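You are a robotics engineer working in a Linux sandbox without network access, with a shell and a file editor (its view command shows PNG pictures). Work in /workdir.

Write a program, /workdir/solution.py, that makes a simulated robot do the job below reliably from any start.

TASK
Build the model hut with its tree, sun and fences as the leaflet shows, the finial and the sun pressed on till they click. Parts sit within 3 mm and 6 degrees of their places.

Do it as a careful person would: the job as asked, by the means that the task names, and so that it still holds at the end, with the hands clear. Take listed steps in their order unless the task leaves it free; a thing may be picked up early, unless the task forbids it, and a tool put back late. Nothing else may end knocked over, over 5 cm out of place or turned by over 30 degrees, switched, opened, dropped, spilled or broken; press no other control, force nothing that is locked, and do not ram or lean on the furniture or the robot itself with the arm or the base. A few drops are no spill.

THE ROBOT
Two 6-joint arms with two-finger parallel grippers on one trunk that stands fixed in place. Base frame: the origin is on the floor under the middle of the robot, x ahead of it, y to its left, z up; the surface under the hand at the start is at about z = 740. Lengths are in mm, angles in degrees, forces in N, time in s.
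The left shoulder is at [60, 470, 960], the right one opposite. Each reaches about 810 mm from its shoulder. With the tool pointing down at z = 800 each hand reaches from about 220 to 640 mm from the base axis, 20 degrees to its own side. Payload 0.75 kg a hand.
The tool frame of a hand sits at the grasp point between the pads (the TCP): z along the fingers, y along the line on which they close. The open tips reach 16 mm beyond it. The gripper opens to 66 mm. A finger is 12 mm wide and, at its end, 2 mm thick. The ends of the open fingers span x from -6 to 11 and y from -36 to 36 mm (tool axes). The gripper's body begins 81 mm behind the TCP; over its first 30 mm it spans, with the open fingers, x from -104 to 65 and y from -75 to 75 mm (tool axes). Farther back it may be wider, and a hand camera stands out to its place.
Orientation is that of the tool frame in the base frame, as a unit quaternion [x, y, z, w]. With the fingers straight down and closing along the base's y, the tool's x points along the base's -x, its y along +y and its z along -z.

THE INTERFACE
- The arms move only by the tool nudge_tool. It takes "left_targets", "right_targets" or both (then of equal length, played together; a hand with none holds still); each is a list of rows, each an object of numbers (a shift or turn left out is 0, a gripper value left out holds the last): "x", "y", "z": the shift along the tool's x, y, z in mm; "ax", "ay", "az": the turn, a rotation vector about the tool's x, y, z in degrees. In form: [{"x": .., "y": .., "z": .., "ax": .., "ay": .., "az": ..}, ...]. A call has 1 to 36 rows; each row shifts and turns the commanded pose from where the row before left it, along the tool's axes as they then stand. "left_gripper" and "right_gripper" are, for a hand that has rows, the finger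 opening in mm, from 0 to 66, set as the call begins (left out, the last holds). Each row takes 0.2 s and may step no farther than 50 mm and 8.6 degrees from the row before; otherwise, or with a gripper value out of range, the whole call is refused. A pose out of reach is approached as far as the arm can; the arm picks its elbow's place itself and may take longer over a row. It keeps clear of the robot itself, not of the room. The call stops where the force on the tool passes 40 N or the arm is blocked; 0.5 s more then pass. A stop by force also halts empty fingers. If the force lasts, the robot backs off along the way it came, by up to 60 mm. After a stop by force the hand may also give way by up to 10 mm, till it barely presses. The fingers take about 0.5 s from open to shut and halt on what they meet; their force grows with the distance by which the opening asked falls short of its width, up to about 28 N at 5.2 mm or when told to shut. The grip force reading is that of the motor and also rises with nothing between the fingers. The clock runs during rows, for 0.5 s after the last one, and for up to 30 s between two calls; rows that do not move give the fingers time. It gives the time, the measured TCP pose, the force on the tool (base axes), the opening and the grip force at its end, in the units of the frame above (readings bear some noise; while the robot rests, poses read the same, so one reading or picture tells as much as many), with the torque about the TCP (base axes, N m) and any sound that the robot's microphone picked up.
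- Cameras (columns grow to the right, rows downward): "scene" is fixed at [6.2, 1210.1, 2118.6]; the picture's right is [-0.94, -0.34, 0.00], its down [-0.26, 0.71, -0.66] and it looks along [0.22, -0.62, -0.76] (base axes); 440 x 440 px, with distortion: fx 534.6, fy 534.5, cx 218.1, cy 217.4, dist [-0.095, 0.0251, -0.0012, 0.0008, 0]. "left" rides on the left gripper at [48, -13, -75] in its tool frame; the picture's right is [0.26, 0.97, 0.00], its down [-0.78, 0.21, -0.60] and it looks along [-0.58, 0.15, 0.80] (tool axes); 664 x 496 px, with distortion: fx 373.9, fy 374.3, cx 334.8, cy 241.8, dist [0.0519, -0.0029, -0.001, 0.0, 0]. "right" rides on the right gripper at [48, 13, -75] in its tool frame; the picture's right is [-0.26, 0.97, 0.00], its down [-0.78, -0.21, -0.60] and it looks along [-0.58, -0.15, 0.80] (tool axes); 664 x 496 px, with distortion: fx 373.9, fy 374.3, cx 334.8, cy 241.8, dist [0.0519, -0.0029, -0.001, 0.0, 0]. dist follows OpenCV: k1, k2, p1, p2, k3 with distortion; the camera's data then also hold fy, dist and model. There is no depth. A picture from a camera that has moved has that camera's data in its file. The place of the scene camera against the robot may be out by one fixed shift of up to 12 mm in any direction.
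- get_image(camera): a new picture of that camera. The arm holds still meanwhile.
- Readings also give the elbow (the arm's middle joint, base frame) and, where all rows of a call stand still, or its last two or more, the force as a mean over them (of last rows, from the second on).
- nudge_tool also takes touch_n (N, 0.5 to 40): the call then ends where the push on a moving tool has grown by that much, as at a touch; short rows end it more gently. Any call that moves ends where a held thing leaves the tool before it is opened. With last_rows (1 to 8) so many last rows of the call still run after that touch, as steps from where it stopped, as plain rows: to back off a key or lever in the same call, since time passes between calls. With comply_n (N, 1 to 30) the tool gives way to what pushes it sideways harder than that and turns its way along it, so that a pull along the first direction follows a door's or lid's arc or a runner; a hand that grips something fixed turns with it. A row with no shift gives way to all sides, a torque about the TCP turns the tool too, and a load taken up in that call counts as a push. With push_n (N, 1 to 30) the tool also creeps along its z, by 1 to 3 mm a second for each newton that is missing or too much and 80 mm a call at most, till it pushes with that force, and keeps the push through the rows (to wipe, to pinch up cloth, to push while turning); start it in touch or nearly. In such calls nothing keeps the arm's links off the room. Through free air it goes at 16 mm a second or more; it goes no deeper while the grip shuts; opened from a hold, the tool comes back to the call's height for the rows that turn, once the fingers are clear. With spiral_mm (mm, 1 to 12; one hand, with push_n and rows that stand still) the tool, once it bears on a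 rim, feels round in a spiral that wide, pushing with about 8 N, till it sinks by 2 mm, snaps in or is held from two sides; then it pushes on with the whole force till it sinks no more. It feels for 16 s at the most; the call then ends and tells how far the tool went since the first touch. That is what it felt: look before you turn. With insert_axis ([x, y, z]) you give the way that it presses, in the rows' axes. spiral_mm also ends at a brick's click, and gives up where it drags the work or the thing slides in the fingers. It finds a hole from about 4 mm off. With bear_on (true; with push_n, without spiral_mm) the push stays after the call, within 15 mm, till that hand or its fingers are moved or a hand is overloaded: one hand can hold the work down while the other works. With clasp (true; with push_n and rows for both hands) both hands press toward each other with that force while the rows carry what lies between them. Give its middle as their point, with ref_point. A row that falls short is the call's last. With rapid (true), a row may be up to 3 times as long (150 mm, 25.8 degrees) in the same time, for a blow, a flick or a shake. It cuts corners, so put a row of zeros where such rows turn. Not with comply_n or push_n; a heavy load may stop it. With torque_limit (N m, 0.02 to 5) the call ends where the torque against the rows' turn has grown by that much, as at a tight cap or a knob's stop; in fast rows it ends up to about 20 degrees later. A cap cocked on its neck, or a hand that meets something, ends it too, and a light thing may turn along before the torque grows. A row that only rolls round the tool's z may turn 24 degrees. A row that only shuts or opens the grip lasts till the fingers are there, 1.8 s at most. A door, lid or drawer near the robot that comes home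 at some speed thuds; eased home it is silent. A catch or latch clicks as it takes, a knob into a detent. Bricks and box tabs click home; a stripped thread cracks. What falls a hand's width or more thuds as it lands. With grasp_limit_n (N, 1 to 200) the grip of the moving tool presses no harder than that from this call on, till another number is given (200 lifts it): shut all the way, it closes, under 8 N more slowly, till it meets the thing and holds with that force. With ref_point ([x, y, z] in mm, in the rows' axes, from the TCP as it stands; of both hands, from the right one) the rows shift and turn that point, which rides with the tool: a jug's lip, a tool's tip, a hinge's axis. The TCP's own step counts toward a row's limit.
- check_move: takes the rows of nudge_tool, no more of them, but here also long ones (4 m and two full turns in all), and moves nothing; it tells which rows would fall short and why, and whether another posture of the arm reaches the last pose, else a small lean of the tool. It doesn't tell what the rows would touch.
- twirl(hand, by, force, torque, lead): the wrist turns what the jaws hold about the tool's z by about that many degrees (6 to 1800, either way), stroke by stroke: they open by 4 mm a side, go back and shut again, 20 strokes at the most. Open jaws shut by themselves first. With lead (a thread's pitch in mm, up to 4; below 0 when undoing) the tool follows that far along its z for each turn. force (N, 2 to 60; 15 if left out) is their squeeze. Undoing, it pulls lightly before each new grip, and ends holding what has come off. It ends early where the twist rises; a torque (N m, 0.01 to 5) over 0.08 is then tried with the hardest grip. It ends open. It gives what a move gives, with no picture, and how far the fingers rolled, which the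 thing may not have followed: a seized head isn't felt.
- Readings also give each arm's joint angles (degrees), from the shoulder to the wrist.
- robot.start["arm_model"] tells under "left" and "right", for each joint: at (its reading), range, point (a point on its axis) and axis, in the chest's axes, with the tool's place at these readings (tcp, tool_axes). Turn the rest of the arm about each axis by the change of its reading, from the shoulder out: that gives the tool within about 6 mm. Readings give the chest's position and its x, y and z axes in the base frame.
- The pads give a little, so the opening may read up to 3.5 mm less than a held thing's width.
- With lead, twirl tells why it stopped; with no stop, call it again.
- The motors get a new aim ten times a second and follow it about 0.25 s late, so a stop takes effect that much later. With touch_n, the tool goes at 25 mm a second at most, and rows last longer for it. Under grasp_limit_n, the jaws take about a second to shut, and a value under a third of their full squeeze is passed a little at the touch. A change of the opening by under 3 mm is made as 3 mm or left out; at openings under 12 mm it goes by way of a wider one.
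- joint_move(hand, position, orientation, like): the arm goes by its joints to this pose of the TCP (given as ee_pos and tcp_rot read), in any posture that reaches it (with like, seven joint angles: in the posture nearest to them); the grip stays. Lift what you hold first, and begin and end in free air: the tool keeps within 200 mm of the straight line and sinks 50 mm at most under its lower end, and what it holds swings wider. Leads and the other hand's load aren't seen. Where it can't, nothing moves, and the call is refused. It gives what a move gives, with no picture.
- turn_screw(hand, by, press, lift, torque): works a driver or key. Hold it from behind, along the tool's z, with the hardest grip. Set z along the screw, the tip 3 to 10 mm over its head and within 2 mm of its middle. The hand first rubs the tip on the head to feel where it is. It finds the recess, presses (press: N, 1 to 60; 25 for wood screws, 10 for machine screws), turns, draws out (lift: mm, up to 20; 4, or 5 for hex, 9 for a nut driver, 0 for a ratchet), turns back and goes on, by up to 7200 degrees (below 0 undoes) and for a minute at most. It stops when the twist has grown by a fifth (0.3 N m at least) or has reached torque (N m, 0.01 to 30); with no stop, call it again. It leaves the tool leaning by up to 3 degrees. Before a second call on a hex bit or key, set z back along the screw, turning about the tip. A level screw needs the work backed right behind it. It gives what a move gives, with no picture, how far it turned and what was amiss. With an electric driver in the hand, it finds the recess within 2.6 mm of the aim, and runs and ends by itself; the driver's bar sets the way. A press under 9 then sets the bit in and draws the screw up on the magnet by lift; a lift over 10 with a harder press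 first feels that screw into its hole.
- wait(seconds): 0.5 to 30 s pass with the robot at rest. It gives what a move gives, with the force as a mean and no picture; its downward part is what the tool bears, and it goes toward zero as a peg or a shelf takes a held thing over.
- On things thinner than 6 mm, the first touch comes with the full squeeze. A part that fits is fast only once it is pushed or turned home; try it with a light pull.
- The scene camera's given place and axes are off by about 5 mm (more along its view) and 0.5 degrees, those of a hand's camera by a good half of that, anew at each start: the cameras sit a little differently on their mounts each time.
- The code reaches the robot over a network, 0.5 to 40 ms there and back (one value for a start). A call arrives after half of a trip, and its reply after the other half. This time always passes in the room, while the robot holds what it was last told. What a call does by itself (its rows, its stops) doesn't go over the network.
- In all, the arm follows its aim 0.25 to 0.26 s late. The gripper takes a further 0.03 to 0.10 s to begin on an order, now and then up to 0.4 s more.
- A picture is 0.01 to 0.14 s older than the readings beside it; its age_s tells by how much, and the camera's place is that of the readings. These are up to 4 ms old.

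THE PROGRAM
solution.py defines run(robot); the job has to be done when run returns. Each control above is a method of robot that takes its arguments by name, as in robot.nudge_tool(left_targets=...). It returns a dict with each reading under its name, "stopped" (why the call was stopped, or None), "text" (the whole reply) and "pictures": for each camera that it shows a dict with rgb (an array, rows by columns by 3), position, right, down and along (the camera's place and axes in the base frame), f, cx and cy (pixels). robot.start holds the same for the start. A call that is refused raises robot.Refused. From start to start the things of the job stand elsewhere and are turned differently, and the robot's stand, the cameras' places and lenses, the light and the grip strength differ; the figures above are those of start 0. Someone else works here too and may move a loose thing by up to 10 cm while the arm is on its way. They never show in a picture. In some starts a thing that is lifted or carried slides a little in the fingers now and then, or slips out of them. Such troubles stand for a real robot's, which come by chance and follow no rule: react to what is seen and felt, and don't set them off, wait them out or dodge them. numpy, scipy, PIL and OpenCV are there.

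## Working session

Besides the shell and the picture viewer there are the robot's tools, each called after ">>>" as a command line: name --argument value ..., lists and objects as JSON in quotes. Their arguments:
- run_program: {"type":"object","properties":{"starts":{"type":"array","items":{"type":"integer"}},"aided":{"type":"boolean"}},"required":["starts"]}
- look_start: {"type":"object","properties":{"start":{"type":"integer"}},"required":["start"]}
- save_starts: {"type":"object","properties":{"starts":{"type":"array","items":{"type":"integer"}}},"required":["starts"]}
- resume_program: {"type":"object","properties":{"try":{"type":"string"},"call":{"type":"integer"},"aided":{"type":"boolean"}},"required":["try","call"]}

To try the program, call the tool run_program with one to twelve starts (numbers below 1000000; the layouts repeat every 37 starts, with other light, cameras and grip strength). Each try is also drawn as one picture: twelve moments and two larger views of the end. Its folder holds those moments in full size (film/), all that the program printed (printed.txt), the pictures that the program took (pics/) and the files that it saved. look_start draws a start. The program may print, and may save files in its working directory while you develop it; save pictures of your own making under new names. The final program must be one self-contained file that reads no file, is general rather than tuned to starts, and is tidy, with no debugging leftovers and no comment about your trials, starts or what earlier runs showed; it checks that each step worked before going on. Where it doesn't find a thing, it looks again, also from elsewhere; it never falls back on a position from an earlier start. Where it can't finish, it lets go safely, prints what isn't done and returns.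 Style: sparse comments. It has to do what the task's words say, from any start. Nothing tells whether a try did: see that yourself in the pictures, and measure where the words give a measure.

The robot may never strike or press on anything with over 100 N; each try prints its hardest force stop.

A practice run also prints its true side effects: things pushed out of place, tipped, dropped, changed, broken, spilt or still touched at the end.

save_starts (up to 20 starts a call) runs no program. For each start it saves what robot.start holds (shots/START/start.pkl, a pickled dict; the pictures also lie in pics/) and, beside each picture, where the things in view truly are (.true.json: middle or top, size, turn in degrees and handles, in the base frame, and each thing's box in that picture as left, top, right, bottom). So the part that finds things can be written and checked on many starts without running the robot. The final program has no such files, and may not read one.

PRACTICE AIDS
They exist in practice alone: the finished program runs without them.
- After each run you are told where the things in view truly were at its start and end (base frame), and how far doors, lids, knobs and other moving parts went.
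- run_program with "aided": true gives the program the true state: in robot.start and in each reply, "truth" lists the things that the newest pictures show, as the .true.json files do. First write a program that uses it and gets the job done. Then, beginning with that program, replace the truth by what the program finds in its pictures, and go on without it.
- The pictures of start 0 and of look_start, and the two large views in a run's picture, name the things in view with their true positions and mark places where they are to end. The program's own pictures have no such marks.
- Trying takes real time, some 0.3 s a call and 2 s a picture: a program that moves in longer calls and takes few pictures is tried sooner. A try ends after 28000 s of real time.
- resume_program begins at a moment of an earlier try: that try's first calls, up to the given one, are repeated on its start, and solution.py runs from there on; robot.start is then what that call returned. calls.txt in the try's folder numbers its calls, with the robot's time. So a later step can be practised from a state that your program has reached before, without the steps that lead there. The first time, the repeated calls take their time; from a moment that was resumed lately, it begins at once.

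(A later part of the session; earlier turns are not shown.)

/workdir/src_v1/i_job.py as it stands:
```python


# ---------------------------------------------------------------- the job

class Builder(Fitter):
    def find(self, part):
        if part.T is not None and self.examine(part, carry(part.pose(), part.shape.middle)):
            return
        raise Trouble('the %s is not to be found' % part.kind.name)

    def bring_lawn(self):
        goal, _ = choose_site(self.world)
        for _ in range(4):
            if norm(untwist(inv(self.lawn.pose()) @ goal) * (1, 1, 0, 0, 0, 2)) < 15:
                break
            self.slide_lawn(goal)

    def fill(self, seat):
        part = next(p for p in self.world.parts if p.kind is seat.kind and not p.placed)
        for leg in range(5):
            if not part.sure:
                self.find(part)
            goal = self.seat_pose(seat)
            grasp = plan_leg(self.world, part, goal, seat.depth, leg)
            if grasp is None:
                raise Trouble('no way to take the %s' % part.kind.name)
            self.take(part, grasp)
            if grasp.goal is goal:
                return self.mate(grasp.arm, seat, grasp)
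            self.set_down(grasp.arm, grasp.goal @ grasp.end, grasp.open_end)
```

```bash
cd /workdir; cat src/a_geom.py src/b_parts.py src/c_arm.py
```

```text
"""Builds the model hut. Lengths in mm, angles in degrees, poses as 4 x 4 matrices."""
import contextlib
import itertools
import math

import cv2
import numpy as np
from scipy.spatial import ConvexHull, cKDTree

DEG = math.pi / 180
EYE = np.eye(4)
UP = np.array([0.0, 0.0, 1.0])
DOWN = np.diag([-1.0, 1.0, -1.0])
TABLE = 740.0


class Trouble(Exception):
    pass


# ---------------------------------------------------------------- geometry

def rot(v):
    return cv2.Rodrigues(np.asarray(v, float) * DEG)[0]


def rotvec(R):
    return cv2.Rodrigues(np.ascontiguousarray(R))[0].ravel() / DEG


def rx(a):
    return rot((a, 0, 0))


def ry(a):
    return rot((0, a, 0))


def rz(a):
    return rot((0, 0, a))


def frame(p=(0, 0, 0), R=None):
    T = EYE.copy()
    T[:3, 3] = p
    if R is not None:
        T[:3, :3] = R
    return T


def turn(R):
    return frame(R=R)


def inv(T):
    return frame(-T[:3, :3].T @ T[:3, 3], T[:3, :3].T)


def twist(v):
    return frame(v[:3], rot(v[3:]))


def untwist(T):
    return np.r_[T[:3, 3], rotvec(T[:3, :3])]


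def carry(T, P):
    return np.asarray(P, float) @ T[:3, :3].T + T[:3, 3]


def raised(T, dz):
    return frame((0, 0, dz)) @ T


def blend(A, B, w):
    return A @ twist(w * untwist(inv(A) @ B))


def adjoint(T):
    x, y, z = T[:3, 3] * DEG
    A = np.zeros((6, 6))
    A[:3, :3] = A[3:, 3:] = T[:3, :3]
    A[:3, 3:] = np.array([[0, -z, y], [z, 0, -x], [-y, x, 0]]) @ T[:3, :3]
    return A


def norm(v):
    return np.linalg.norm(v, axis=-1)


def unit(v):
    return v / (np.linalg.norm(v, axis=-1, keepdims=True) + 1e-12)


def angle(a, b):
    return math.acos(np.clip(unit(a) @ unit(b), -1, 1)) / DEG


def heading(v):
    return math.atan2(v[1], v[0]) / DEG


def wrap(a):
    return (a + 180) % 360 - 180


def swing(a, b):
    """The shortest rotation that takes direction a to direction b."""
    axis = np.cross(a, b)
    if norm(axis) < 1e-6:
        axis = np.cross(a, (0.6, 0.8, 0.01))
    return rot(unit(axis) * angle(a, b))


def rect(w, h, x=0, y=0):
    return np.array([[-w, -h], [w, -h], [w, h], [-w, h]]) / 2 + (x, y)


def span(x0, x1, y0, y1):
    return rect(x1 - x0, y1 - y0, (x0 + x1) / 2, (y0 + y1) / 2)


def circle(r, x=0, y=0, n=40):
    a = np.arange(n) * 2 * np.pi / n
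    return np.c_[np.cos(a), np.sin(a)] * r + (x, y)


def level(poly, z):
    return np.c_[poly, np.full(len(poly), z)]


SMOOTH, CREASE, RIM = 0, 1, 2


class Shape:
    """Edges to look for in pictures, and convex blocks that hide and obstruct."""

    def __init__(self, colour, bevel=0.0):
        self.colour, self.bevel = colour, bevel
        self.edges = np.zeros((0, 14))
        self.blocks, self.corners = [], []
        self.cloud = np.zeros((0, 4))

    def add(self, A, B, N1, N2, kind, painted=True, T=EYE):
        n = len(A)
        N1, N2 = (np.broadcast_to(N, (n, 3)) @ T[:3, :3].T for N in (N1, N2))
        A, B = carry(T, A), carry(T, B)
        cuts = np.ceil(norm(B - A) / 40).astype(int)
        i = np.repeat(np.arange(n), cuts)
        k = np.arange(len(i)) - np.repeat(np.cumsum(cuts) - cuts, cuts)
        step = (B - A)[i] / cuts[i, None]
        start = A[i] + k[:, None] * step
        rows = np.c_[start, start + step, N1[i], N2[i], np.broadcast_to(kind, n)[i], np.full(len(i), painted)]
        self.edges = np.vstack([self.edges, rows])
        return self

    def block(self, P):
        planes = np.unique(ConvexHull(P).equations.round(4), axis=0)
        middle = (P.min(0) + P.max(0)) / 2
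        self.blocks.append((planes, middle, norm(P - middle).max()))
        self.corners.append(np.unique(P.round(2), axis=0))
        self.points = np.vstack(self.corners)
        self.middle = (self.points.min(0) + self.points.max(0)) / 2
        self.radius = norm(self.points - self.middle).max()
        grid = np.stack(np.meshgrid(*[np.linspace(a, b, int((b - a) / 14) + 2) for a, b in zip(P.min(0), P.max(0))]), -1).reshape(-1, 3)
        inside = (grid @ planes[:, :3].T + planes[:, 3]).max(1) < 0.1
        self.cloud = np.vstack([self.cloud, level(np.vstack([self.corners[-1], grid[inside]]), 0)])
        return self

    def outline(self, poly, z, up=1, hole=False, painted=True, T=EYE):
        A = level(poly, z)
        B = np.roll(A, -1, 0)
        side = unit(np.cross(B - A, -UP if hole else UP))
        return self.add(A, B, up * UP, side, RIM if hole else CREASE, painted, T)

    def prism(self, poly, z0, z1, bottom=True, top=True, solid=True, T=EYE):
        if top:
            self.outline(poly, z1, T=T)
        if bottom:
            self.outline(poly, z0, -1, T=T)
        A, B = level(poly, z1), level(poly, z0)
        side = unit(np.cross(np.roll(A, -1, 0) - A, UP))
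        before = np.roll(side, 1, 0)
        convex = np.cross(before, side)[:, 2] > 0
        self.add(A[convex], B[convex], before[convex], side[convex], CREASE, T=T)
        return self.block(carry(T, np.r_[A, B])) if solid else self

    def plate(self, outlines, pieces, thickness=6):
        """An upright plate; openings run clockwise, and the convex pieces make up its bulk."""
        upright = turn(rx(90))
        for poly in outlines:
            self.prism(np.array(poly, float), -thickness / 2, thickness / 2, solid=False, T=upright)
        for poly in pieces:
            self.block(carry(upright, np.r_[level(poly, -thickness / 2), level(poly, thickness / 2)]))
        return self

    def lathe(self, profile, sharp=(), painted=True):
        profile = np.array(profile, float)
        n = 96 if profile[:, 0].max() > 40 else 48
        ring = circle(1, n=n)
        between = unit(ring + np.roll(ring, -1, 0))
        V = np.array([level(ring * r, z) for r, z in profile])
        slope = unit(np.diff(profile, axis=0))
        N = np.array([level(between * dz, -dr) for dr, dz in slope])
        for k in range(len(slope)):
            if abs(slope[k, 1]) > 1e-6:
                self.add(V[k], V[k + 1], N[k], np.roll(N[k], 1, 0), SMOOTH, painted)
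            if k:
                self.add(V[k], np.roll(V[k], -1, 0), N[k], N[k - 1], CREASE if k in sharp else SMOOTH, painted)
        return self.block(V[:, ::n // 24].reshape(-1, 3))

    def hides(self, eye, P):
        out = np.zeros(len(P), bool)
        length = norm(P - eye)
        D = (P - eye) / length[:, None]
        for planes, middle, radius in self.blocks:
            t = D @ (middle - eye)
            i = np.flatnonzero(((middle - eye) @ (middle - eye) - t * t < radius ** 2) & (t - radius < length))
            if len(i):
                rate = D[i] @ planes[:, :3].T
                t = -(planes[:, :3] @ eye + planes[:, 3] + 0.3) / np.where(np.abs(rate) < 1e-9, 1e-9, rate)
                enter, leave = np.where(rate < 0, t, -1e9).max(1), np.where(rate >= 0, t, 1e9).min(1)
                out[i] |= (enter < leave) & (enter < length[i] - 1) & (leave > 0)
        return out

    def distance(self, balls, within=40):
        """Least gap between the shape and balls given as rows of x, y, z, radius."""
        least = within
        for planes, middle, radius in self.blocks:
            near = balls[norm(balls[:, :3] - middle) - balls[:, 3] < radius + least]
            if len(near):
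                least = min(least, ((near[:, :3] @ planes[:, :3].T + planes[:, 3]).max(1) - near[:, 3]).min())
        return least


# ---------------------------------------------------------------- the kit

HUT = np.array([-22.0, 18.0])
POLE_AT, TREE_AT = (-128, 72), (108, 40)


def cap(r, z0, z1, n=6):
    centre = (z1 ** 2 - r ** 2 - z0 ** 2) / (2 * (z1 - z0))
    radius = math.hypot(r, z0 - centre)
    a = np.linspace(math.asin((z0 - centre) / radius), np.pi / 2, n)
    return list(np.c_[radius * np.cos(a), centre + radius * np.sin(a)])


def peg(r, z0, z1, bevel=1.0):
    return [(r, z0), (r, z1 - bevel), (r - bevel, z1), (0, z1)]


def lawn_shape():
    shape = Shape('lawn').prism(rect(300, 200), -26, 0, bottom=False)
    for a in (-1, 1):
        for b in (-1, 1):
            shape.outline(rect(20.8, 20.8, *(HUT + (42 * a, 42 * b))), 0, hole=True)
        shape.outline(rect(62.8, 6.8, HUT[0] + 56 * a, -80), 0, hole=True)
    shape.outline(circle(6.4, *POLE_AT), 0, hole=True).outline(circle(9.4, *TREE_AT), 0, hole=True)
    path = np.array([(21.3, -98.2), (12.7, -60.3), (10.3, -27.9)])
    return shape.outline(np.r_[path, path[::-1] * (-1, 1)] + (HUT[0], 0), 0.2)


def post_shape():
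    h, g, d = 10, 3.6, 4.9
    outline = [(-h, -h), (-g, -h), (-g, -d), (g, -d), (g, -h), (h, -h), (h, -g), (d, -g), (d, g), (h, g), (h, h), (-h, h)]
    return Shape('brown', 0.4).prism(np.array(outline), 12, 82, bottom=False).prism(rect(2 * h, 2 * h), 0, 12, top=False)


def wall_shape(half=0, sill=0, lintel=0, w=36.4, h=69.3, t=6, bevel=1.0):
    outlines, pieces = [span(-w, w, 0, h)], [span(-w, w, lintel, h)]
    if half:
        pieces += [span(-w, -half, 0, h), span(half, w, 0, h)]
        opening = span(-half, half, sill, lintel)[[0, 3, 2, 1]]
        if sill:
            outlines.append(opening)
            pieces.append(span(-w, w, 0, sill))
        else:
            outlines = [np.r_[opening, outlines[0][[1, 2, 3, 0]]]]
    return Shape('yellow', bevel).plate(outlines, pieces, t)


def fence_shape():
    pickets = [np.array([(5.5, 14), (5.5, 39.5), (0, 45), (-5.5, 39.5), (-5.5, 14)]) + (x, 0) for x in (25.5, 8.5, -8.5, -25.5)]
    outline = np.vstack([[(-31, 0), (31, 0)], np.vstack(pickets)[1:-1]])
    return Shape('white', 0.3).plate([outline], pickets + [span(-31, 31, 0, 14), span(-31, 31, 29, 34)])


def turned(colour, profile, sharp=(), bore=0):
    shape = Shape(colour).lathe(profile, sharp)
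    return shape.outline(circle(bore), 0, -1, hole=True) if bore else shape


class Kind:
    """turns: how many ways round it looks the same (0 for all); holds: height, direction and width of each grip;
    seen: the support that a picture must give it; hollow: only its hole tells which way up it lies."""

    def __init__(self, name, shape, turns, holds=(), seen=0.55, hollow=False):
        self.name, self.shape, self.turns, self.holds, self.seen, self.hollow = name, shape, turns, holds, seen, hollow
        self.spins = [turn(rz(a)) for a in range(0, 360, 360 // turns if turns else 15)]


LEAFLET = Shape('white').block(np.vstack([level(rect(200, 440, 98), 0), level(rect(50, 440, 173), 262)]))
WALL_HOLDS = [(52, 0, 6), (60, 0, 6)]
LAWN = Kind('lawn', lawn_shape(), 1, seen=0.72)
TRAY = Kind('tray', Shape('wood').prism(rect(300, 250), -18, 0, bottom=False), 2)
POST = Kind('post', post_shape(), 1, [(z, a, 20) for z in (50, 62, 72) for a in (0, 90, 180, 270)])
PLAIN_WALL = Kind('plain wall', wall_shape(), 2, WALL_HOLDS)
DOOR_WALL = Kind('door wall', wall_shape(12, 0, 41.5), 2, WALL_HOLDS[1:])
WINDOW_WALL = Kind('window wall', wall_shape(13.2, 20.6, 48.2), 2, WALL_HOLDS[1:])
FENCE = Kind('fence', fence_shape(), 2, [(30, 0, 6, x) for x in (-8.5, 8.5)] + [(35, 0, 6, x) for x in (-25.5, 25.5)] + [(31, 90, 62)])
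LARGE_ROOF = Kind('large roof', turned('red', [(0, 0), (76, 0), (71.4, 20.5), (0, 20.5)], (1, 2)).lathe(peg(18.4, 20.5, 36.5), (2,))
                  .lathe([(0, -7.5), (38.5, -7.5), (38.5, 0)], (1,)),
                  0, [(34.5, 0, 37)])
MEDIUM_ROOF = Kind('medium roof', turned('red', [(0, 0), (70.1, 0), (70.6, 1.3), (52.4, 22.8), (0, 22.8)], (1, 3), 18.7)
                   .lathe(peg(11.65, 22.8, 37.1), (2,)), 0, [(35, 0, 23)])
SMALL_ROOF = Kind('small roof', turned('red', [(0, 0), (51.2, 0), (51.5, 1), (47.1, 5), (40.5, 10), (32.3, 14), (23, 17), (10, 19.5), (0, 20)], (1,), 12.4)
                  .lathe(peg(6.2, 19.5, 34.9), (2,)), 0, [(33, 0, 12)])
FINIAL = Kind('finial', turned('cream', [(0, 0), (10.8, 0), (12, 0.9), (12, 13.9), (7.6, 22), (0, 27)], (1,), 6.7),
              0, [(15, 0, 24)], hollow=True)
POLE = Kind('pole', turned('blue', [(0, 0), (5.4, 0), (6, 0.6), (6, 139), (0, 139)], (3,)).lathe(peg(3.5, 139, 151), painted=False),
            0, [(70, 0, 12), (95, 0, 12), (120, 0, 12)])
TRUNK = Kind('trunk', turned('brown', [(0, 0), (8.4, 0), (9, 0.6), (9, 74.2), (0, 74.2)], (3,)).lathe(peg(5, 74.2, 111), painted=False),
             0, [(55, 0, 18), (65, 0, 18)])
LARGE_CROWN = Kind('large crown', turned('leaf', [(0, 0), (19, 0), (26.4, 2), (27.8, 8), (27.8, 14), (26.7, 20.7), (5.8, 22), (0, 22)], (5,), 5.3)
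                   .outline(circle(5.3), 22, hole=True), 0, [(14, 0, 55)])
SMALL_CROWN = Kind('small crown', turned('leaf', [(0, 0), (17, 0), (20, 1.7), (21, 4.5), (21, 13.5), (17.2, 21.7), (8.1, 26.6), (0, 27.3)], (), 5.35),
                   0, [(13, 0, 42)], hollow=True)
SUN = Kind('sun', turned('orange', [(0, 0)] + cap(10.5, 0, 30.3, 14), (1,), 3.9), 0, [(13.3, 0, 34)], hollow=True)

# Where the kit's trays keep each part: kind, tray, place on the tray, yaw.
PACKING = ([(POST, 'left', (-108, y, -10), 0) for y in (-84, -28, 28, 84)]
           + [(PLAIN_WALL, 'left', (105, y, -10), 90) for y in (-55, 55)]
           + [(DOOR_WALL, 'left', (30, 55, -10), 90), (WINDOW_WALL, 'left', (30, -55, -10), 90)]
           + [(FENCE, 'left', (-42, y, -10), 90) for y in (-55, 55)]
           + [(POLE, 'left', (67.5, 0, -12), 0), (SUN, 'left', (-4, 0, 0), 0),
              (LARGE_ROOF, 'right', (74.6, 46.6, 0), 0), (MEDIUM_ROOF, 'right', (-79.9, 54.6, 0), 0),
              (SMALL_ROOF, 'right', (-97.4, -73.4, 0), 0), (FINIAL, 'right', (-7.6, -51.7, 0), 0),
              (TRUNK, 'right', (-7.6, -99.9, -12), 0), (LARGE_CROWN, 'right', (50.5, -87.9, 0), 0),
              (SMALL_CROWN, 'right', (110, -88, 0), 0)])


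class Seat:
    """A part's place on the lawn. depth: how far it slides in; on: the seats that carry it;
    half and tilt: the half size of the face that goes first, and how to tip it along x and y so that one corner leads."""

    def __init__(self, kind, at, z, yaw, depth, half, tilt, on=()):
        self.kind, self.T, self.depth, self.on = kind, frame((*at, z), rz(yaw)), depth, on
        self.half, self.tilt = np.broadcast_to(half, 2), np.broadcast_to(tilt, 2)
        self.over_peg = len(on) == 1
        self.clicks = kind in (FINIAL, SUN)


# In the order of the leaflet's steps.
SEATS = ([Seat(POST, HUT + at, -12, yaw, 12, 10, 7) for at, yaw in (((-42, 42), 0), ((42, 42), -90), ((-42, -42), 90), ((42, -42), 180))]
         + [Seat(kind, HUT + at, 0, yaw, 70, (36.4, 3), (3.5, 0), on) for kind, at, yaw, on in (
             (PLAIN_WALL, (0, 42), 0, (0, 1)), (PLAIN_WALL, (-42, 0), 90, (0, 2)),
             (DOOR_WALL, (0, -42), 0, (2, 3)), (WINDOW_WALL, (42, 0), 90, (1, 3)))]
         + [Seat(LARGE_ROOF, HUT, 70, 0, 6.8, 38.5, 0, (4, 5, 6, 7)),
            Seat(MEDIUM_ROOF, HUT, 90.5, 0, 16, 18.4, 0, (8,)),
            Seat(SMALL_ROOF, HUT, 113.3, 0, 14.3, 11.7, 0, (9,)),
            Seat(FINIAL, HUT, 132.5, 0, 15.7, 6.2, 0, (10,)),
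            Seat(POLE, POLE_AT, -12, 0, 12, 6, 10), Seat(TRUNK, TREE_AT, -12, 0, 12, 9, 9),
            Seat(LARGE_CROWN, TREE_AT, 62.2, 0, 36.8, 5, 0, (13,)), Seat(SMALL_CROWN, TREE_AT, 84.2, 0, 14.8, 5, 0, (13,)),
            Seat(SUN, POLE_AT, 127, 0, 12, 3.5, 0, (12,))]
         + [Seat(FENCE, (HUT[0] + x, -80), -10, 0, 10, (31, 3), (2.5, 12)) for x in (56, -56)])
# ---------------------------------------------------------------- arms

LINKS = [((0, 0, 0), 2), ((0, 0, 0), 1), ((59.55, 0, 300), 1), ((0, 0, 300), 2), ((0, 0, 0), 1), ((0, 0, 0), 2)]
HAND_LENGTH = 199.75
JOINT_LOW = np.array([-150, -60, 18, -165, 12, -171])
JOINT_HIGH = np.array([150, 67, 165, 165, 121, 171])
STRETCH = 594
# Friction lets a joint rest anywhere in a band round its command.
BAND = np.array([0.3, 2.25, 0.78, 0.26, 0.38, 0.3])
BAND_MIDDLE = np.array([0, 0.5, 0, 0, 0.15, 0])
STIFFNESS = np.array([150, 265, 227, 78, 37, 10]) * DEG
OFFSET, SAG, BASE, TIP, DRIFT, MOUNT = (slice(*s) for s in ((0, 6), (6, 10), (10, 16), (16, 22), (22, 28), (28, 34)))
ARM_SIGMA = np.r_[[2.5] * 6, 0.1, 0.2, 0.8, 0.8, [6] * 3, [0.5] * 3, [0.4] * 3, [0.2] * 3,
                  [0.3] * 3, [0.1] * 3, [2.6] * 3, [0.35] * 3]
FINGER_TIP = 16.41


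def chain(shoulder, q):
    T, out = frame(shoulder), []
    for (offset, axis), a in zip(LINKS, q):
        c, s = math.cos(a * DEG), math.sin(a * DEG)
        T = T @ frame(offset, ((c, -s, 0), (s, c, 0), (0, 0, 1)) if axis == 2 else ((c, 0, s), (0, 1, 0), (-s, 0, c)))
        out.append(T)
    return out + [T @ frame((0, 0, HAND_LENGTH))]


def solve(shoulder, T):
    x, y, z = T[:3, 3] - HAND_LENGTH * T[:3, 2] - shoulder
    r = math.hypot(x, y)
    bend = math.acos(min(1, max(-1, (r * r + z * z - 305.85 ** 2 - 300 ** 2) / (2 * 305.85 * 300))))
    lean = math.atan2(r, z) - math.atan2(300 * math.sin(bend), 305.85 + 300 * math.cos(bend))
    waist = math.atan2(y, x)
    c, s, cp, sp = math.cos(waist), math.sin(waist), math.cos(lean + bend), math.sin(lean + bend)
    W = np.array([[c * cp, s * cp, -sp], [-s, c, 0], [c * sp, s * sp, cp]]) @ T[:3, :3]
    wrist = math.atan2(W[1, 2], W[0, 2]), math.acos(min(1, max(-1, W[2, 2]))), math.atan2(W[2, 1], -W[2, 0])
    return np.array([waist, lean, bend, *wrist]) / DEG + (0, -11.227, 11.227, 0, 0, 0)


def joint_twists(links):
    axes = np.array([T[:3, axis] for T, (_, axis) in zip(links, LINKS)])
    return np.c_[np.cross([T[:3, 3] for T in links[:6]], axes) * DEG, axes].T


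def weight_torques(links):
    masses = [(1.0, links[2][:3, 3], 1), (0.8, links[3][:3, 3], 2), (0.6, carry(links[6], (0, 0, -110)), 4)]
    J = joint_twists(links) / DEG
    return np.array([sum(-0.01 * m * (J[2, j] + np.cross(J[3:, j], p * DEG)[2]) for m, p, last in masses if j <= last)
                     for j in range(1, 5)])


def finger_section(depth):
    """Extent in x and y of a finger, measured from its pad, this far behind its tip."""
    knuckle = np.interp(depth, (42, 56, 72, 82), (0, 8, 5, 0))
    return (max(-1.35 - 0.359 * depth, -27), min(8.33 + 0.207 * depth + knuckle, 28), min(2.69 + 0.415 * depth, 24))


def finger_shape(side):
    shape = Shape('black')

    def at(x, y, depth):
        return np.array([[x, side * y, FINGER_TIP - depth]])

    lines = [(at(9.16, 4.35, 4), at(15.78, 17.63, 36), (0.5, 0.5 * side, 0.7)),
             (at(6.8, 0, 0), at(0.15, 0, 0), (0, -0.7 * side, 0.7)),
             (at(-2.79, 0.4, 4), at(-22.89, 5.94, 60), (-0.7, -0.7 * side, 0))]
    facing = np.array([9, 0, -9])
    for A, B, outward in lines:
        shape.add(A, B, outward + facing, outward - facing, SMOOTH)
    for depths in ((-0.6, 42), (42, 56, 75)):
        corners = []
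        for d in depths:
            x0, x1, thick = finger_section(d)
            corners += [at(x, y, d) for x in (x0 - 0.8, x1 + 0.8) for y in (0.1 * d - 0.2, thick + 0.8)]
        shape.block(np.vstack(corners))
    return shape


def finger_balls():
    balls = []
    for d in (1, 4, 8, 13, 19, 26, 34, 43, 53, 64, 76, 88):
        x0, x1, thick = finger_section(d)
        r = min(thick / 2, 5)
        for x in np.linspace(x0 + r, x1 - r, 3 if d < 30 else 5):
            balls += [(x, y, FINGER_TIP - d, r) for y in ((r,) if d < 10 else (r + 0.05 * d, thick - r))]
    return np.array(balls)


PALM = (Shape('black').block(np.vstack([level(rect(56, 160), z) for z in (-62, -200)]))
        .block(np.vstack([level(rect(46, 50, 52), z) for z in (-60, -105)])))
FINGERS = {side: finger_shape(side) for side in (-1, 1)}
FINGER_BALLS = finger_balls()
BODY_BALLS = np.array([(x, y, z, 12) for x in (-13, 13) for y in np.linspace(-65, 65, 10) for z in (-92, -110)]
                      + [(54, y, -84, 15) for y in (-13, 13)] + [(34, 0, -94, 14), (-45, 0, -122, 20)]
                      + [(-82, y, z, 24) for y in (-10, 10) for z in (-112, -130)]
                      + [(0, 0, z, 38) for z in (-135, -165, -200)], float) + (0, 0, 0, 4)


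def hand_balls(gap):
    finger = FINGER_BALLS + (0, gap / 2, 0, 0)
    return np.vstack([finger, finger * (1, -1, 1, 1), BODY_BALLS])


def moved(T, balls):
    return np.c_[carry(T, balls[:, :3]), balls[:, 3]]


class Arm:
    """One arm: its readings, its command, and the model that turns readings into the true pose."""

    def __init__(self, side, robot, at):
        self.side, self.robot, self.at = side, robot, at
        self.sign = 1 if side == 'left' else -1
        self.shoulder = np.array([60.0, 470 * self.sign, 960])
        self.par = np.zeros(len(ARM_SIGMA))
        self.note(robot.start)
        self.command, self.adrift = self.reading, False
        self.mount = inv(self.reading) @ camera_pose(robot.start['pictures'][side])
        self.band_middle, self.band_side = BAND_MIDDLE.copy(), np.zeros(6)
        self.seen_from, self.held, self.held_width, self.opening, self.other = self.q, None, 0, 66, None
        self.balance, self.taken_from = np.ones(3, np.float32), None

    def note(self, reply):
        x, y, z, w = unit(np.array(reply[self.side + '_tcp_rot'], float))
        self.reading = frame(reply[self.side + '_ee_pos'],
                             rot(unit(np.array([x, y, z])) * 2 * math.atan2(math.hypot(x, y, z), w) / DEG))
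        self.q = solve(self.shoulder, self.reading)
        self.gap = reply[self.side + '_finger_gap']
        self.reply = reply

    def base(self):
        return frame(self.shoulder) @ twist(self.par[BASE]) @ frame(-self.shoulder)

    def error(self, q):
        load = weight_torques(chain(self.shoulder, q))
        return self.par[OFFSET] + np.r_[0, self.par[SAG] * load, 0], load

    def pose(self, q=None):
        q = self.q if q is None else q
        return self.base() @ chain(self.shoulder, q + self.error(q)[0])[6] @ twist(self.par[TIP] + self.par[DRIFT])

    def jacobian(self, size, q=None):
        q = self.q if q is None else q
        error, load = self.error(q)
        links = chain(self.shoulder, q + error)
        J = np.zeros((6, len(self.par)))
        J[:, OFFSET] = adjoint(self.base()) @ joint_twists(links)
        J[:, SAG] = J[:, 1:5] * load
        J[:, BASE] = adjoint(frame(self.shoulder))
        J[:, TIP] = J[:, DRIFT] = adjoint(self.base() @ links[6])
        full = np.zeros((6, size))
        full[:, self.at] = J
        return full

    def eye(self):
        return self.mount @ twist(self.par[MOUNT])

    def joints(self, T, exact=True):
        """Joint readings that put the tool truly at T, or None where it is out of reach."""
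        T = inv(self.base()) @ T @ inv(twist(self.par[TIP] + self.par[DRIFT]))
        if norm(T[:3, 3] - HAND_LENGTH * T[:3, 2] - self.shoulder) > STRETCH + 7 * exact:
            return None
        true = solve(self.shoulder, T)
        q = true - self.par[OFFSET]
        if exact:
            q = true - self.error(q)[0]
        return q if (q > JOINT_LOW - 2 * exact).all() and (q < JOINT_HIGH + 2 * exact).all() else None

    def balls(self, q=None, gap=None):
        q = self.q if q is None else q
        links = chain(self.shoulder, q + self.par[OFFSET])
        forearm = np.linspace(links[2][:3, 3], links[3][:3, 3], 6)
        return np.vstack([moved(self.base() @ links[6], hand_balls(self.gap if gap is None else gap)), level(forearm, 45)])

    def laden_balls(self, q=None, gap=None):
        balls = self.balls(q, gap)
        return np.vstack([balls, moved(self.pose(q) @ self.held.T, self.held.shape.cloud)]) if self.held else balls

    def shapes(self):
        T = self.pose()
        return [(FINGERS[side], T @ frame((0, side * self.gap / 2, 0))) for side in (-1, 1)] + [(PALM, T)]

    def send(self, poses, gap=None, rest=0, **options):
        rows, last = [], self.command
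        for T in poses:
            step = untwist(inv(last) @ T)
            n = int(max(norm(step[:3]) / 49, norm(step[3:]) / 8.5)) + 1
            for A, B in itertools.pairwise([blend(last, T, k / n) for k in range(n + 1)]):
                rows.append(dict(zip(('x', 'y', 'z', 'ax', 'ay', 'az'), map(float, untwist(inv(A) @ B)))))
            last = T
        rows += [{'x': 0.0}] * rest
        if gap is not None:
            self.opening = options[self.side + '_gripper'] = float(np.clip(gap, 0, 66))
        for k in range(0, len(rows), 36):
            self.note(self.robot.nudge_tool(**{self.side + '_targets': rows[k:k + 36]}, **options))
            self.other.note(self.reply)
            if self.reply['stopped'] or 'out of reach' in self.reply['text']:
                self.command, self.band_side = self.reading, np.zeros(6)
                self.adrift = not self.reply['stopped']
                self.catch_up()
                return False
        self.command = last
        return True

    def catch_up(self):
        """A row that falls short leaves the robot's own command unknown; this sets it to the pose that is read."""
        if self.adrift:
            reading, (position, orientation, joints) = self.reading, (self.reply[self.side + name] for name in ('_ee_pos', '_tcp_rot', '_joint angles'))
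            with contextlib.suppress(self.robot.Refused):
                self.note(self.robot.joint_move(hand=self.side, position=position, orientation=orientation, like=joints))
                self.command, self.band_side, self.adrift = reading, np.zeros(6), False

    def lead_for(self, force):
        """How far the commands must lead the joints for the tool to push with this force."""
        links = chain(self.shoulder, self.q)
        return (adjoint(frame(-links[6][:3, 3])) @ joint_twists(links))[:3].T @ force / DEG / 1000 / STIFFNESS

    def follow(self, path, lead=None, **options):
        """Goes through joint positions, leading each joint across its friction band; lead is for moves in touch."""
        poses, q, gain = [], self.q, 0.45 if norm(path[-1] - self.q) < 5 else 0.7
        for target in path:
            self.band_side = np.clip(self.band_side + (target - q) / 0.06, -1, 1)
            q = target
            aim = q - self.band_middle + self.band_side * BAND / 2 + (0 if lead is None else lead)
            aim[2] = max(aim[2], 16)
            poses.append(chain(self.shoulder, aim)[6])
        done = self.send(poses, **options)
        if done and lead is None:
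            self.band_middle = np.clip(self.band_middle + gain * (self.q - q), BAND_MIDDLE - 2, BAND_MIDDLE + 2)
        return done

    def ease(self, lead):
        """Takes back a lead, so that the tool rests where it is."""
        self.follow([self.q] * 2, lead=lead / 2)
        self.follow([self.q] * 2, lead=0)

    def trace(self, poses, **options):
        path = [self.joints(T) for T in poses]
        if path[-1] is None:
            raise Trouble('out of reach')
        return self.follow([q for q in path if q is not None], **options)

    def line(self, T, step=12, **options):
        A = self.pose()
        way = untwist(inv(A) @ T)
        n = int(max(norm(way[:3]) / step, norm(way[3:]) / 5)) + 1
        return self.trace([blend(A, T, k / n) for k in range(1, n + 1)], **options)

    def sweep(self, stations, **options):
        path, q = [], self.q
        for target in stations:
            way = untwist(inv(chain(self.shoulder, q)[6]) @ chain(self.shoulder, target)[6])
            pace = 28 if self.held else 36
            n = int(max(norm(way[:3]) / pace, norm(way[3:]) / 7, np.abs(target - q).max() / 7.5)) + 2
            shares = np.cumsum(np.r_[0.5, np.ones(n - 1), 0.4])
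            path += [q + (target - q) * w for w in shares / shares[-1]]
            q = target
        return self.follow(path, **options)

    def grip(self, gap, rest=3):
        return self.send([], gap, rest)


def camera_pose(picture):
    U, _, V = np.linalg.svd(np.c_[picture['right'], picture['down'], picture['along']])
    return frame(picture['position'], U @ V)
```

```bash
cd /workdir; cat src/g_hand.py; cat src/i_job.py
```

```text
# ---------------------------------------------------------------- handling

IN_HAND = np.array([1.2, 0.5, 1.2, 1.2, 3.0, 1.2])
SLIDE = np.array([0.5, 0.1, 0.5, 0.3, 1.2, 0.3])
DRAG_LEAD = np.array([5, 3, 4, 4, 7, 22])


class Handler(Surveyor):
    """Takes parts and sets them down."""

    def settle(self, arm, T, within=0.6, tries=3):
        for _ in range(tries):
            self.checked(arm, arm.line(T, rest=1))
            if norm((arm.pose()[:3, 3] - T[:3, 3]) * (1, 1, 0.5)) < within:
                break

    def lower(self, arm, T, slack):
        """Goes to T in touch, and on down while the tool stays more than slack above it; tells whether it got there."""
        for extra in (0, 2.5, 5, 7.5):
            self.checked(arm, arm.line(raised(T, -extra), step=1.8, rest=1, lead=0))
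            if arm.pose()[2, 3] < T[2, 3] + slack:
                return True
            if arm.reply[arm.side + '_force'][2] > 12:
                break
        arm.ease(0)
        return False

    def see_held(self, arm, pictures=(), seat=None):
        return self.refit([*pictures, self.picture(arm)], arm.held, SLIDE, arm.pose() @ frame(PAD), seat)

    def close_on(self, part, grasp):
        arm, world = grasp.arm, self.world
        self.park(arm.other)
        world.respin(part, grasp.start)
        T = part.pose() @ grasp.tool
        rise = clear_height(part.shape, part.pose(), T)
        self.travel(arm, arm.joints(frame(backwards(T) * rise) @ T), grasp.open_start)
        if self.refit([self.picture(arm)], part, 0.3 * SETTLED) < part.kind.seen:
            part.sure = False
            raise Trouble('the %s is not where it was' % part.kind.name)
        T = part.pose() @ grasp.tool
        self.settle(arm, frame(backwards(T) * (rise - 8)) @ T, min(1.5, (grasp.open_start - grasp.width) / 7))
        self.checked(arm, arm.line(frame(backwards(T) * 3) @ T, step=7))
        self.settle(arm, T, 1.0, 2)
        hold = inv(arm.pose()) @ part.pose()
        arm.grip(0, 5)
        if not -4 < arm.gap - grasp.width < 2.5:
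            part.sure = False
            self.let_go(arm, grasp.open_start, rise)
            raise Trouble('the grip missed the %s' % part.kind.name)
        site = carry(grasp.tool, PAD)
        if part.kind.turns:
            hold = hold @ frame(site) @ turn(swing(hold[1, :3], grasp.tool[:3, 1]).T) @ frame(-site)
        hold[1, 3] -= carry(hold, site)[1]
        return hold

    def take(self, part, grasp):
        arm, hold = grasp.arm, self.close_on(part, grasp)
        arm.taken_from, T = part.pose(), arm.pose()
        self.world.put(part, T @ hold, IN_HAND, arm, T @ frame(PAD))
        arm.held, arm.held_width = part, arm.gap
        self.checked(arm, arm.trace([raised(T, h) for h in (2, 5, 9, 13, 19, 27, 35, 42)], rest=1))
        self.see_held(arm)

    def let_go(self, arm, opening, rise):
        arm.grip(opening, 4)
        arm.held, T = None, arm.pose()
        way = [frame(backwards(T) * h) @ T for h in np.r_[1, 3, np.linspace(7, rise, int(rise / 7))]]
        arm.trace([P for P in way if arm.joints(P) is not None] or [T], rest=1)

    def set_down(self, arm, goal, opening):
        """Leaves the held part on a level place or in a cradle."""
        part, world = arm.held, self.world
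        self.travel(arm, arm.joints(raised(goal, 25) @ inv(part.T)))
        self.see_held(arm)
        self.settle(arm, raised(goal, 4) @ inv(part.T))
        self.lower(arm, raised(goal, -1.5) @ inv(part.T), 3)
        rise = clear_height(part.shape, goal, arm.pose())
        place = frame(np.r_[part.pose()[:2, 3], goal[2, 3]], goal[:3, :3])
        world.put(part, place, (1, 1, 0.4, 0.3, 0.3, 2) if goal[2, 2] > 0.99 else (1, 1, 1, 6, 6, 0))
        self.let_go(arm, opening, rise)
        part.sure = self.refit([self.picture(arm)], part, 0.3 * SETTLED) >= part.kind.seen

    def withdraw(self, arm):
        """Goes straight up till the hand and its load are in free air."""
        obstacles = Obstacles(self.world, arm, [arm.held], alone=True)
        for _ in range(7):
            T = frame(20 * (UP if arm.held else backwards(arm.pose()))) @ arm.pose()
            if obstacles.gap(arm.laden_balls()) > 12 or arm.joints(T) is None:
                break
            arm.line(T, step=6, rest=1)
            self.checked(arm, True)

    def put_away(self, arm):
        """Leaves the held part on a free spot, or else where it came from."""
        part, world = arm.held, self.world
        self.see_held(arm)
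        obstacles, options = Obstacles(world, arm, [part], alone=True), [(50, arm.taken_from, min(66, arm.held_width + 8))]
        for rest, spin in itertools.product(resting_poses(world, part, [arm]), part.kind.spins):
            T = rest @ spin @ inv(part.T)
            cost = max(strain(arm, T), strain(arm, raised(T, 30)))
            if cost < min(option[0] for option in options) and T[2, 2] < -0.3:
                tight, opening = hand_room(obstacles, arm, T, arm.held_width, 40)
                options.append((cost + tight, rest @ spin, opening))
        self.set_down(arm, *min(options, key=lambda o: o[0])[1:])

    def slide_lawn(self, goal):
        """Pinches the lawn between two sockets and slides it toward the goal."""
        world, lawn = self.world, self.lawn
        grip = lawn_grip(world, goal)
        if grip is None:
            return
        arm, tool, goal = grip
        self.park(arm.other)
        self.travel(arm, arm.joints(raised(lawn.pose(), 35) @ tool), 66)
        if self.refit([self.picture(arm)], lawn, NUDGED) < LAWN.seen:
            raise Trouble('the lawn is not where it was')

        first = np.sign((arm.shoulder - arm.pose()[:3, 3]) @ arm.pose()[:3, 1])
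        tip = frame((2.7, 33 * first, FINGER_TIP))

        def tipped(tilt, aside, height):
            return raised(lawn.pose(), height) @ tool @ tip @ frame((0, first * aside, 0), rx(first * tilt)) @ inv(tip)

        # One finger goes in first and is drawn against its socket's wall, which brings the other over its own.
        for _ in range(3):
            self.settle(arm, tipped(8, 5, 15), 1.5)
            world.update(self.picture(arm), world.boards)
            self.lower(arm, tipped(8, 5, 1), 1.5)
            self.lower(arm, tipped(8, -3.5, 1), 2.5)
            if self.lower(arm, tipped(0, -3.5, -3), 5.5):
                break
            arm.line(raised(arm.pose(), 15), step=4)
        else:
            raise Trouble('the fingers missed the sockets')
        arm.grip(0, 3)
        lead = np.zeros(6)

        def dragged():
            T = arm.pose() @ inv(tool)
            return frame((*T[:2, 3], goal[2, 3]), rz(heading(T[:3, 0])))

        for _ in range(8 + len(slide_poses(lawn.pose(), goal))):
            poses = slide_poses(dragged(), goal)[1:4]
            if slide_length(dragged(), goal) < 6 or not arm.trace([P @ tool for P in poses], lead=lead):
                break
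            lead = np.clip(lead + 0.6 * (arm.joints(poses[-1] @ tool) - arm.q), -DRAG_LEAD, DRAG_LEAD)
        arm.ease(lead)
        world.put(lawn, dragged(), FLAT * 3)
        self.let_go(arm, 66, 45)
        if world.update(self.picture(arm), world.boards).get(lawn, 0) < LAWN.seen:
            raise Trouble('the lawn did not follow the hand')
        self.views(arm, lawn.pose()[:3, 3], 330, 2)


# ---------------------------------------------------------------- the job

class Builder(Fitter):
    def __init__(self, robot):
        super().__init__(robot)
        self.lawn_moves, self.locked = 0, {}

    def bring_lawn(self):
        goal = choose_site(self.world)
        while self.lawn_moves < 5 and slide_length(self.lawn.pose(), goal) > 15:
            self.lawn_moves += 1
            self.slide_lawn(goal)
        self.lawn_moves = 5

    def fill(self, seat):
        world = self.world
        self.locked.pop(seat, None)
        part = min((p for p in world.loose() if p.kind is seat.kind), key=lambda p: (not p.sure, p.parent is not None))
        for leg in range(5):
            if part.T is None or (part.kind is SUN or not part.sure) and not self.examine(part, part.middle()):
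                raise Trouble('the %s is not to be seen' % part.kind.name)
            goal = world.seat_pose(seat)
            grasp = plan_leg(world, part, goal, seat.depth, leg)
            if grasp is None:
                part.sure = False
                raise Trouble('no way to take the %s' % part.kind.name)
            self.take(part, grasp)
            if grasp.goal is goal:
                return self.mate(grasp.arm, seat, grasp)
            self.set_down(grasp.arm, grasp.goal @ grasp.end, grasp.open_end)
        raise Trouble('the %s cannot be brought to its seat' % part.kind.name)

    def build(self):
        world = self.world
        for arm in self.arms:
            self.withdraw(arm)
        self.survey()
        for arm in self.arms:
            if arm.held:
                self.park(arm.other)
                self.put_away(arm)
        if not world.filled and self.lawn_moves < 5:
            self.bring_lawn()
        for seat in SEATS:
            if not self.adopt(seat):
                self.fill(seat)
            if seat.clicks and seat not in self.locked:
                self.locked[seat] = self.lock(seat)
            if not seat.kind.turns and self.lean(seat) is not None:
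                self.straighten(seat)
        self.inspect()

    def inspect(self):
        for seat in SEATS:
            if seat.kind is FENCE:
                self.measure(seat)
            elif seat.kind in (FINIAL, SMALL_CROWN, SUN):
                self.straighten(seat)

    def finish(self):
        for arm in self.arms:
            try:
                self.withdraw(arm)
                if arm.held:
                    arm.send([raised(arm.command, -300)], touch_n=12)
                    self.let_go(arm, min(66, arm.gap + 12), 50)
                self.park(arm)
            except Trouble as trouble:
                print('The %s hand stays where it is: %s.' % (arm.side, trouble))

    def report(self):
        world, faults = self.world, []
        for seat in SEATS:
            if seat not in world.filled:
                faults.append('a %s is not in place' % seat.kind.name)
            elif world.filled[seat].misfit(self.lawn.pose() @ seat.T) > 1:
                faults.append('a %s sits askew' % seat.kind.name)
            elif seat.clicks and not self.locked.get(seat):
                faults.append('the %s was not seen to click' % seat.kind.name)
        print('Not done: %s.' % '; '.join(faults) if faults else 'The model is built.')


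def run(robot):
    builder, setbacks = Builder(robot), []
    while len(setbacks) < 20 and setbacks.count(len(builder.world.filled)) < 6:
        try:
            builder.build()
            break
        except Exception as trouble:
            print('Looking again: %s.' % trouble)
            setbacks.append(len(builder.world.filled))
    builder.finish()
    builder.report()
```

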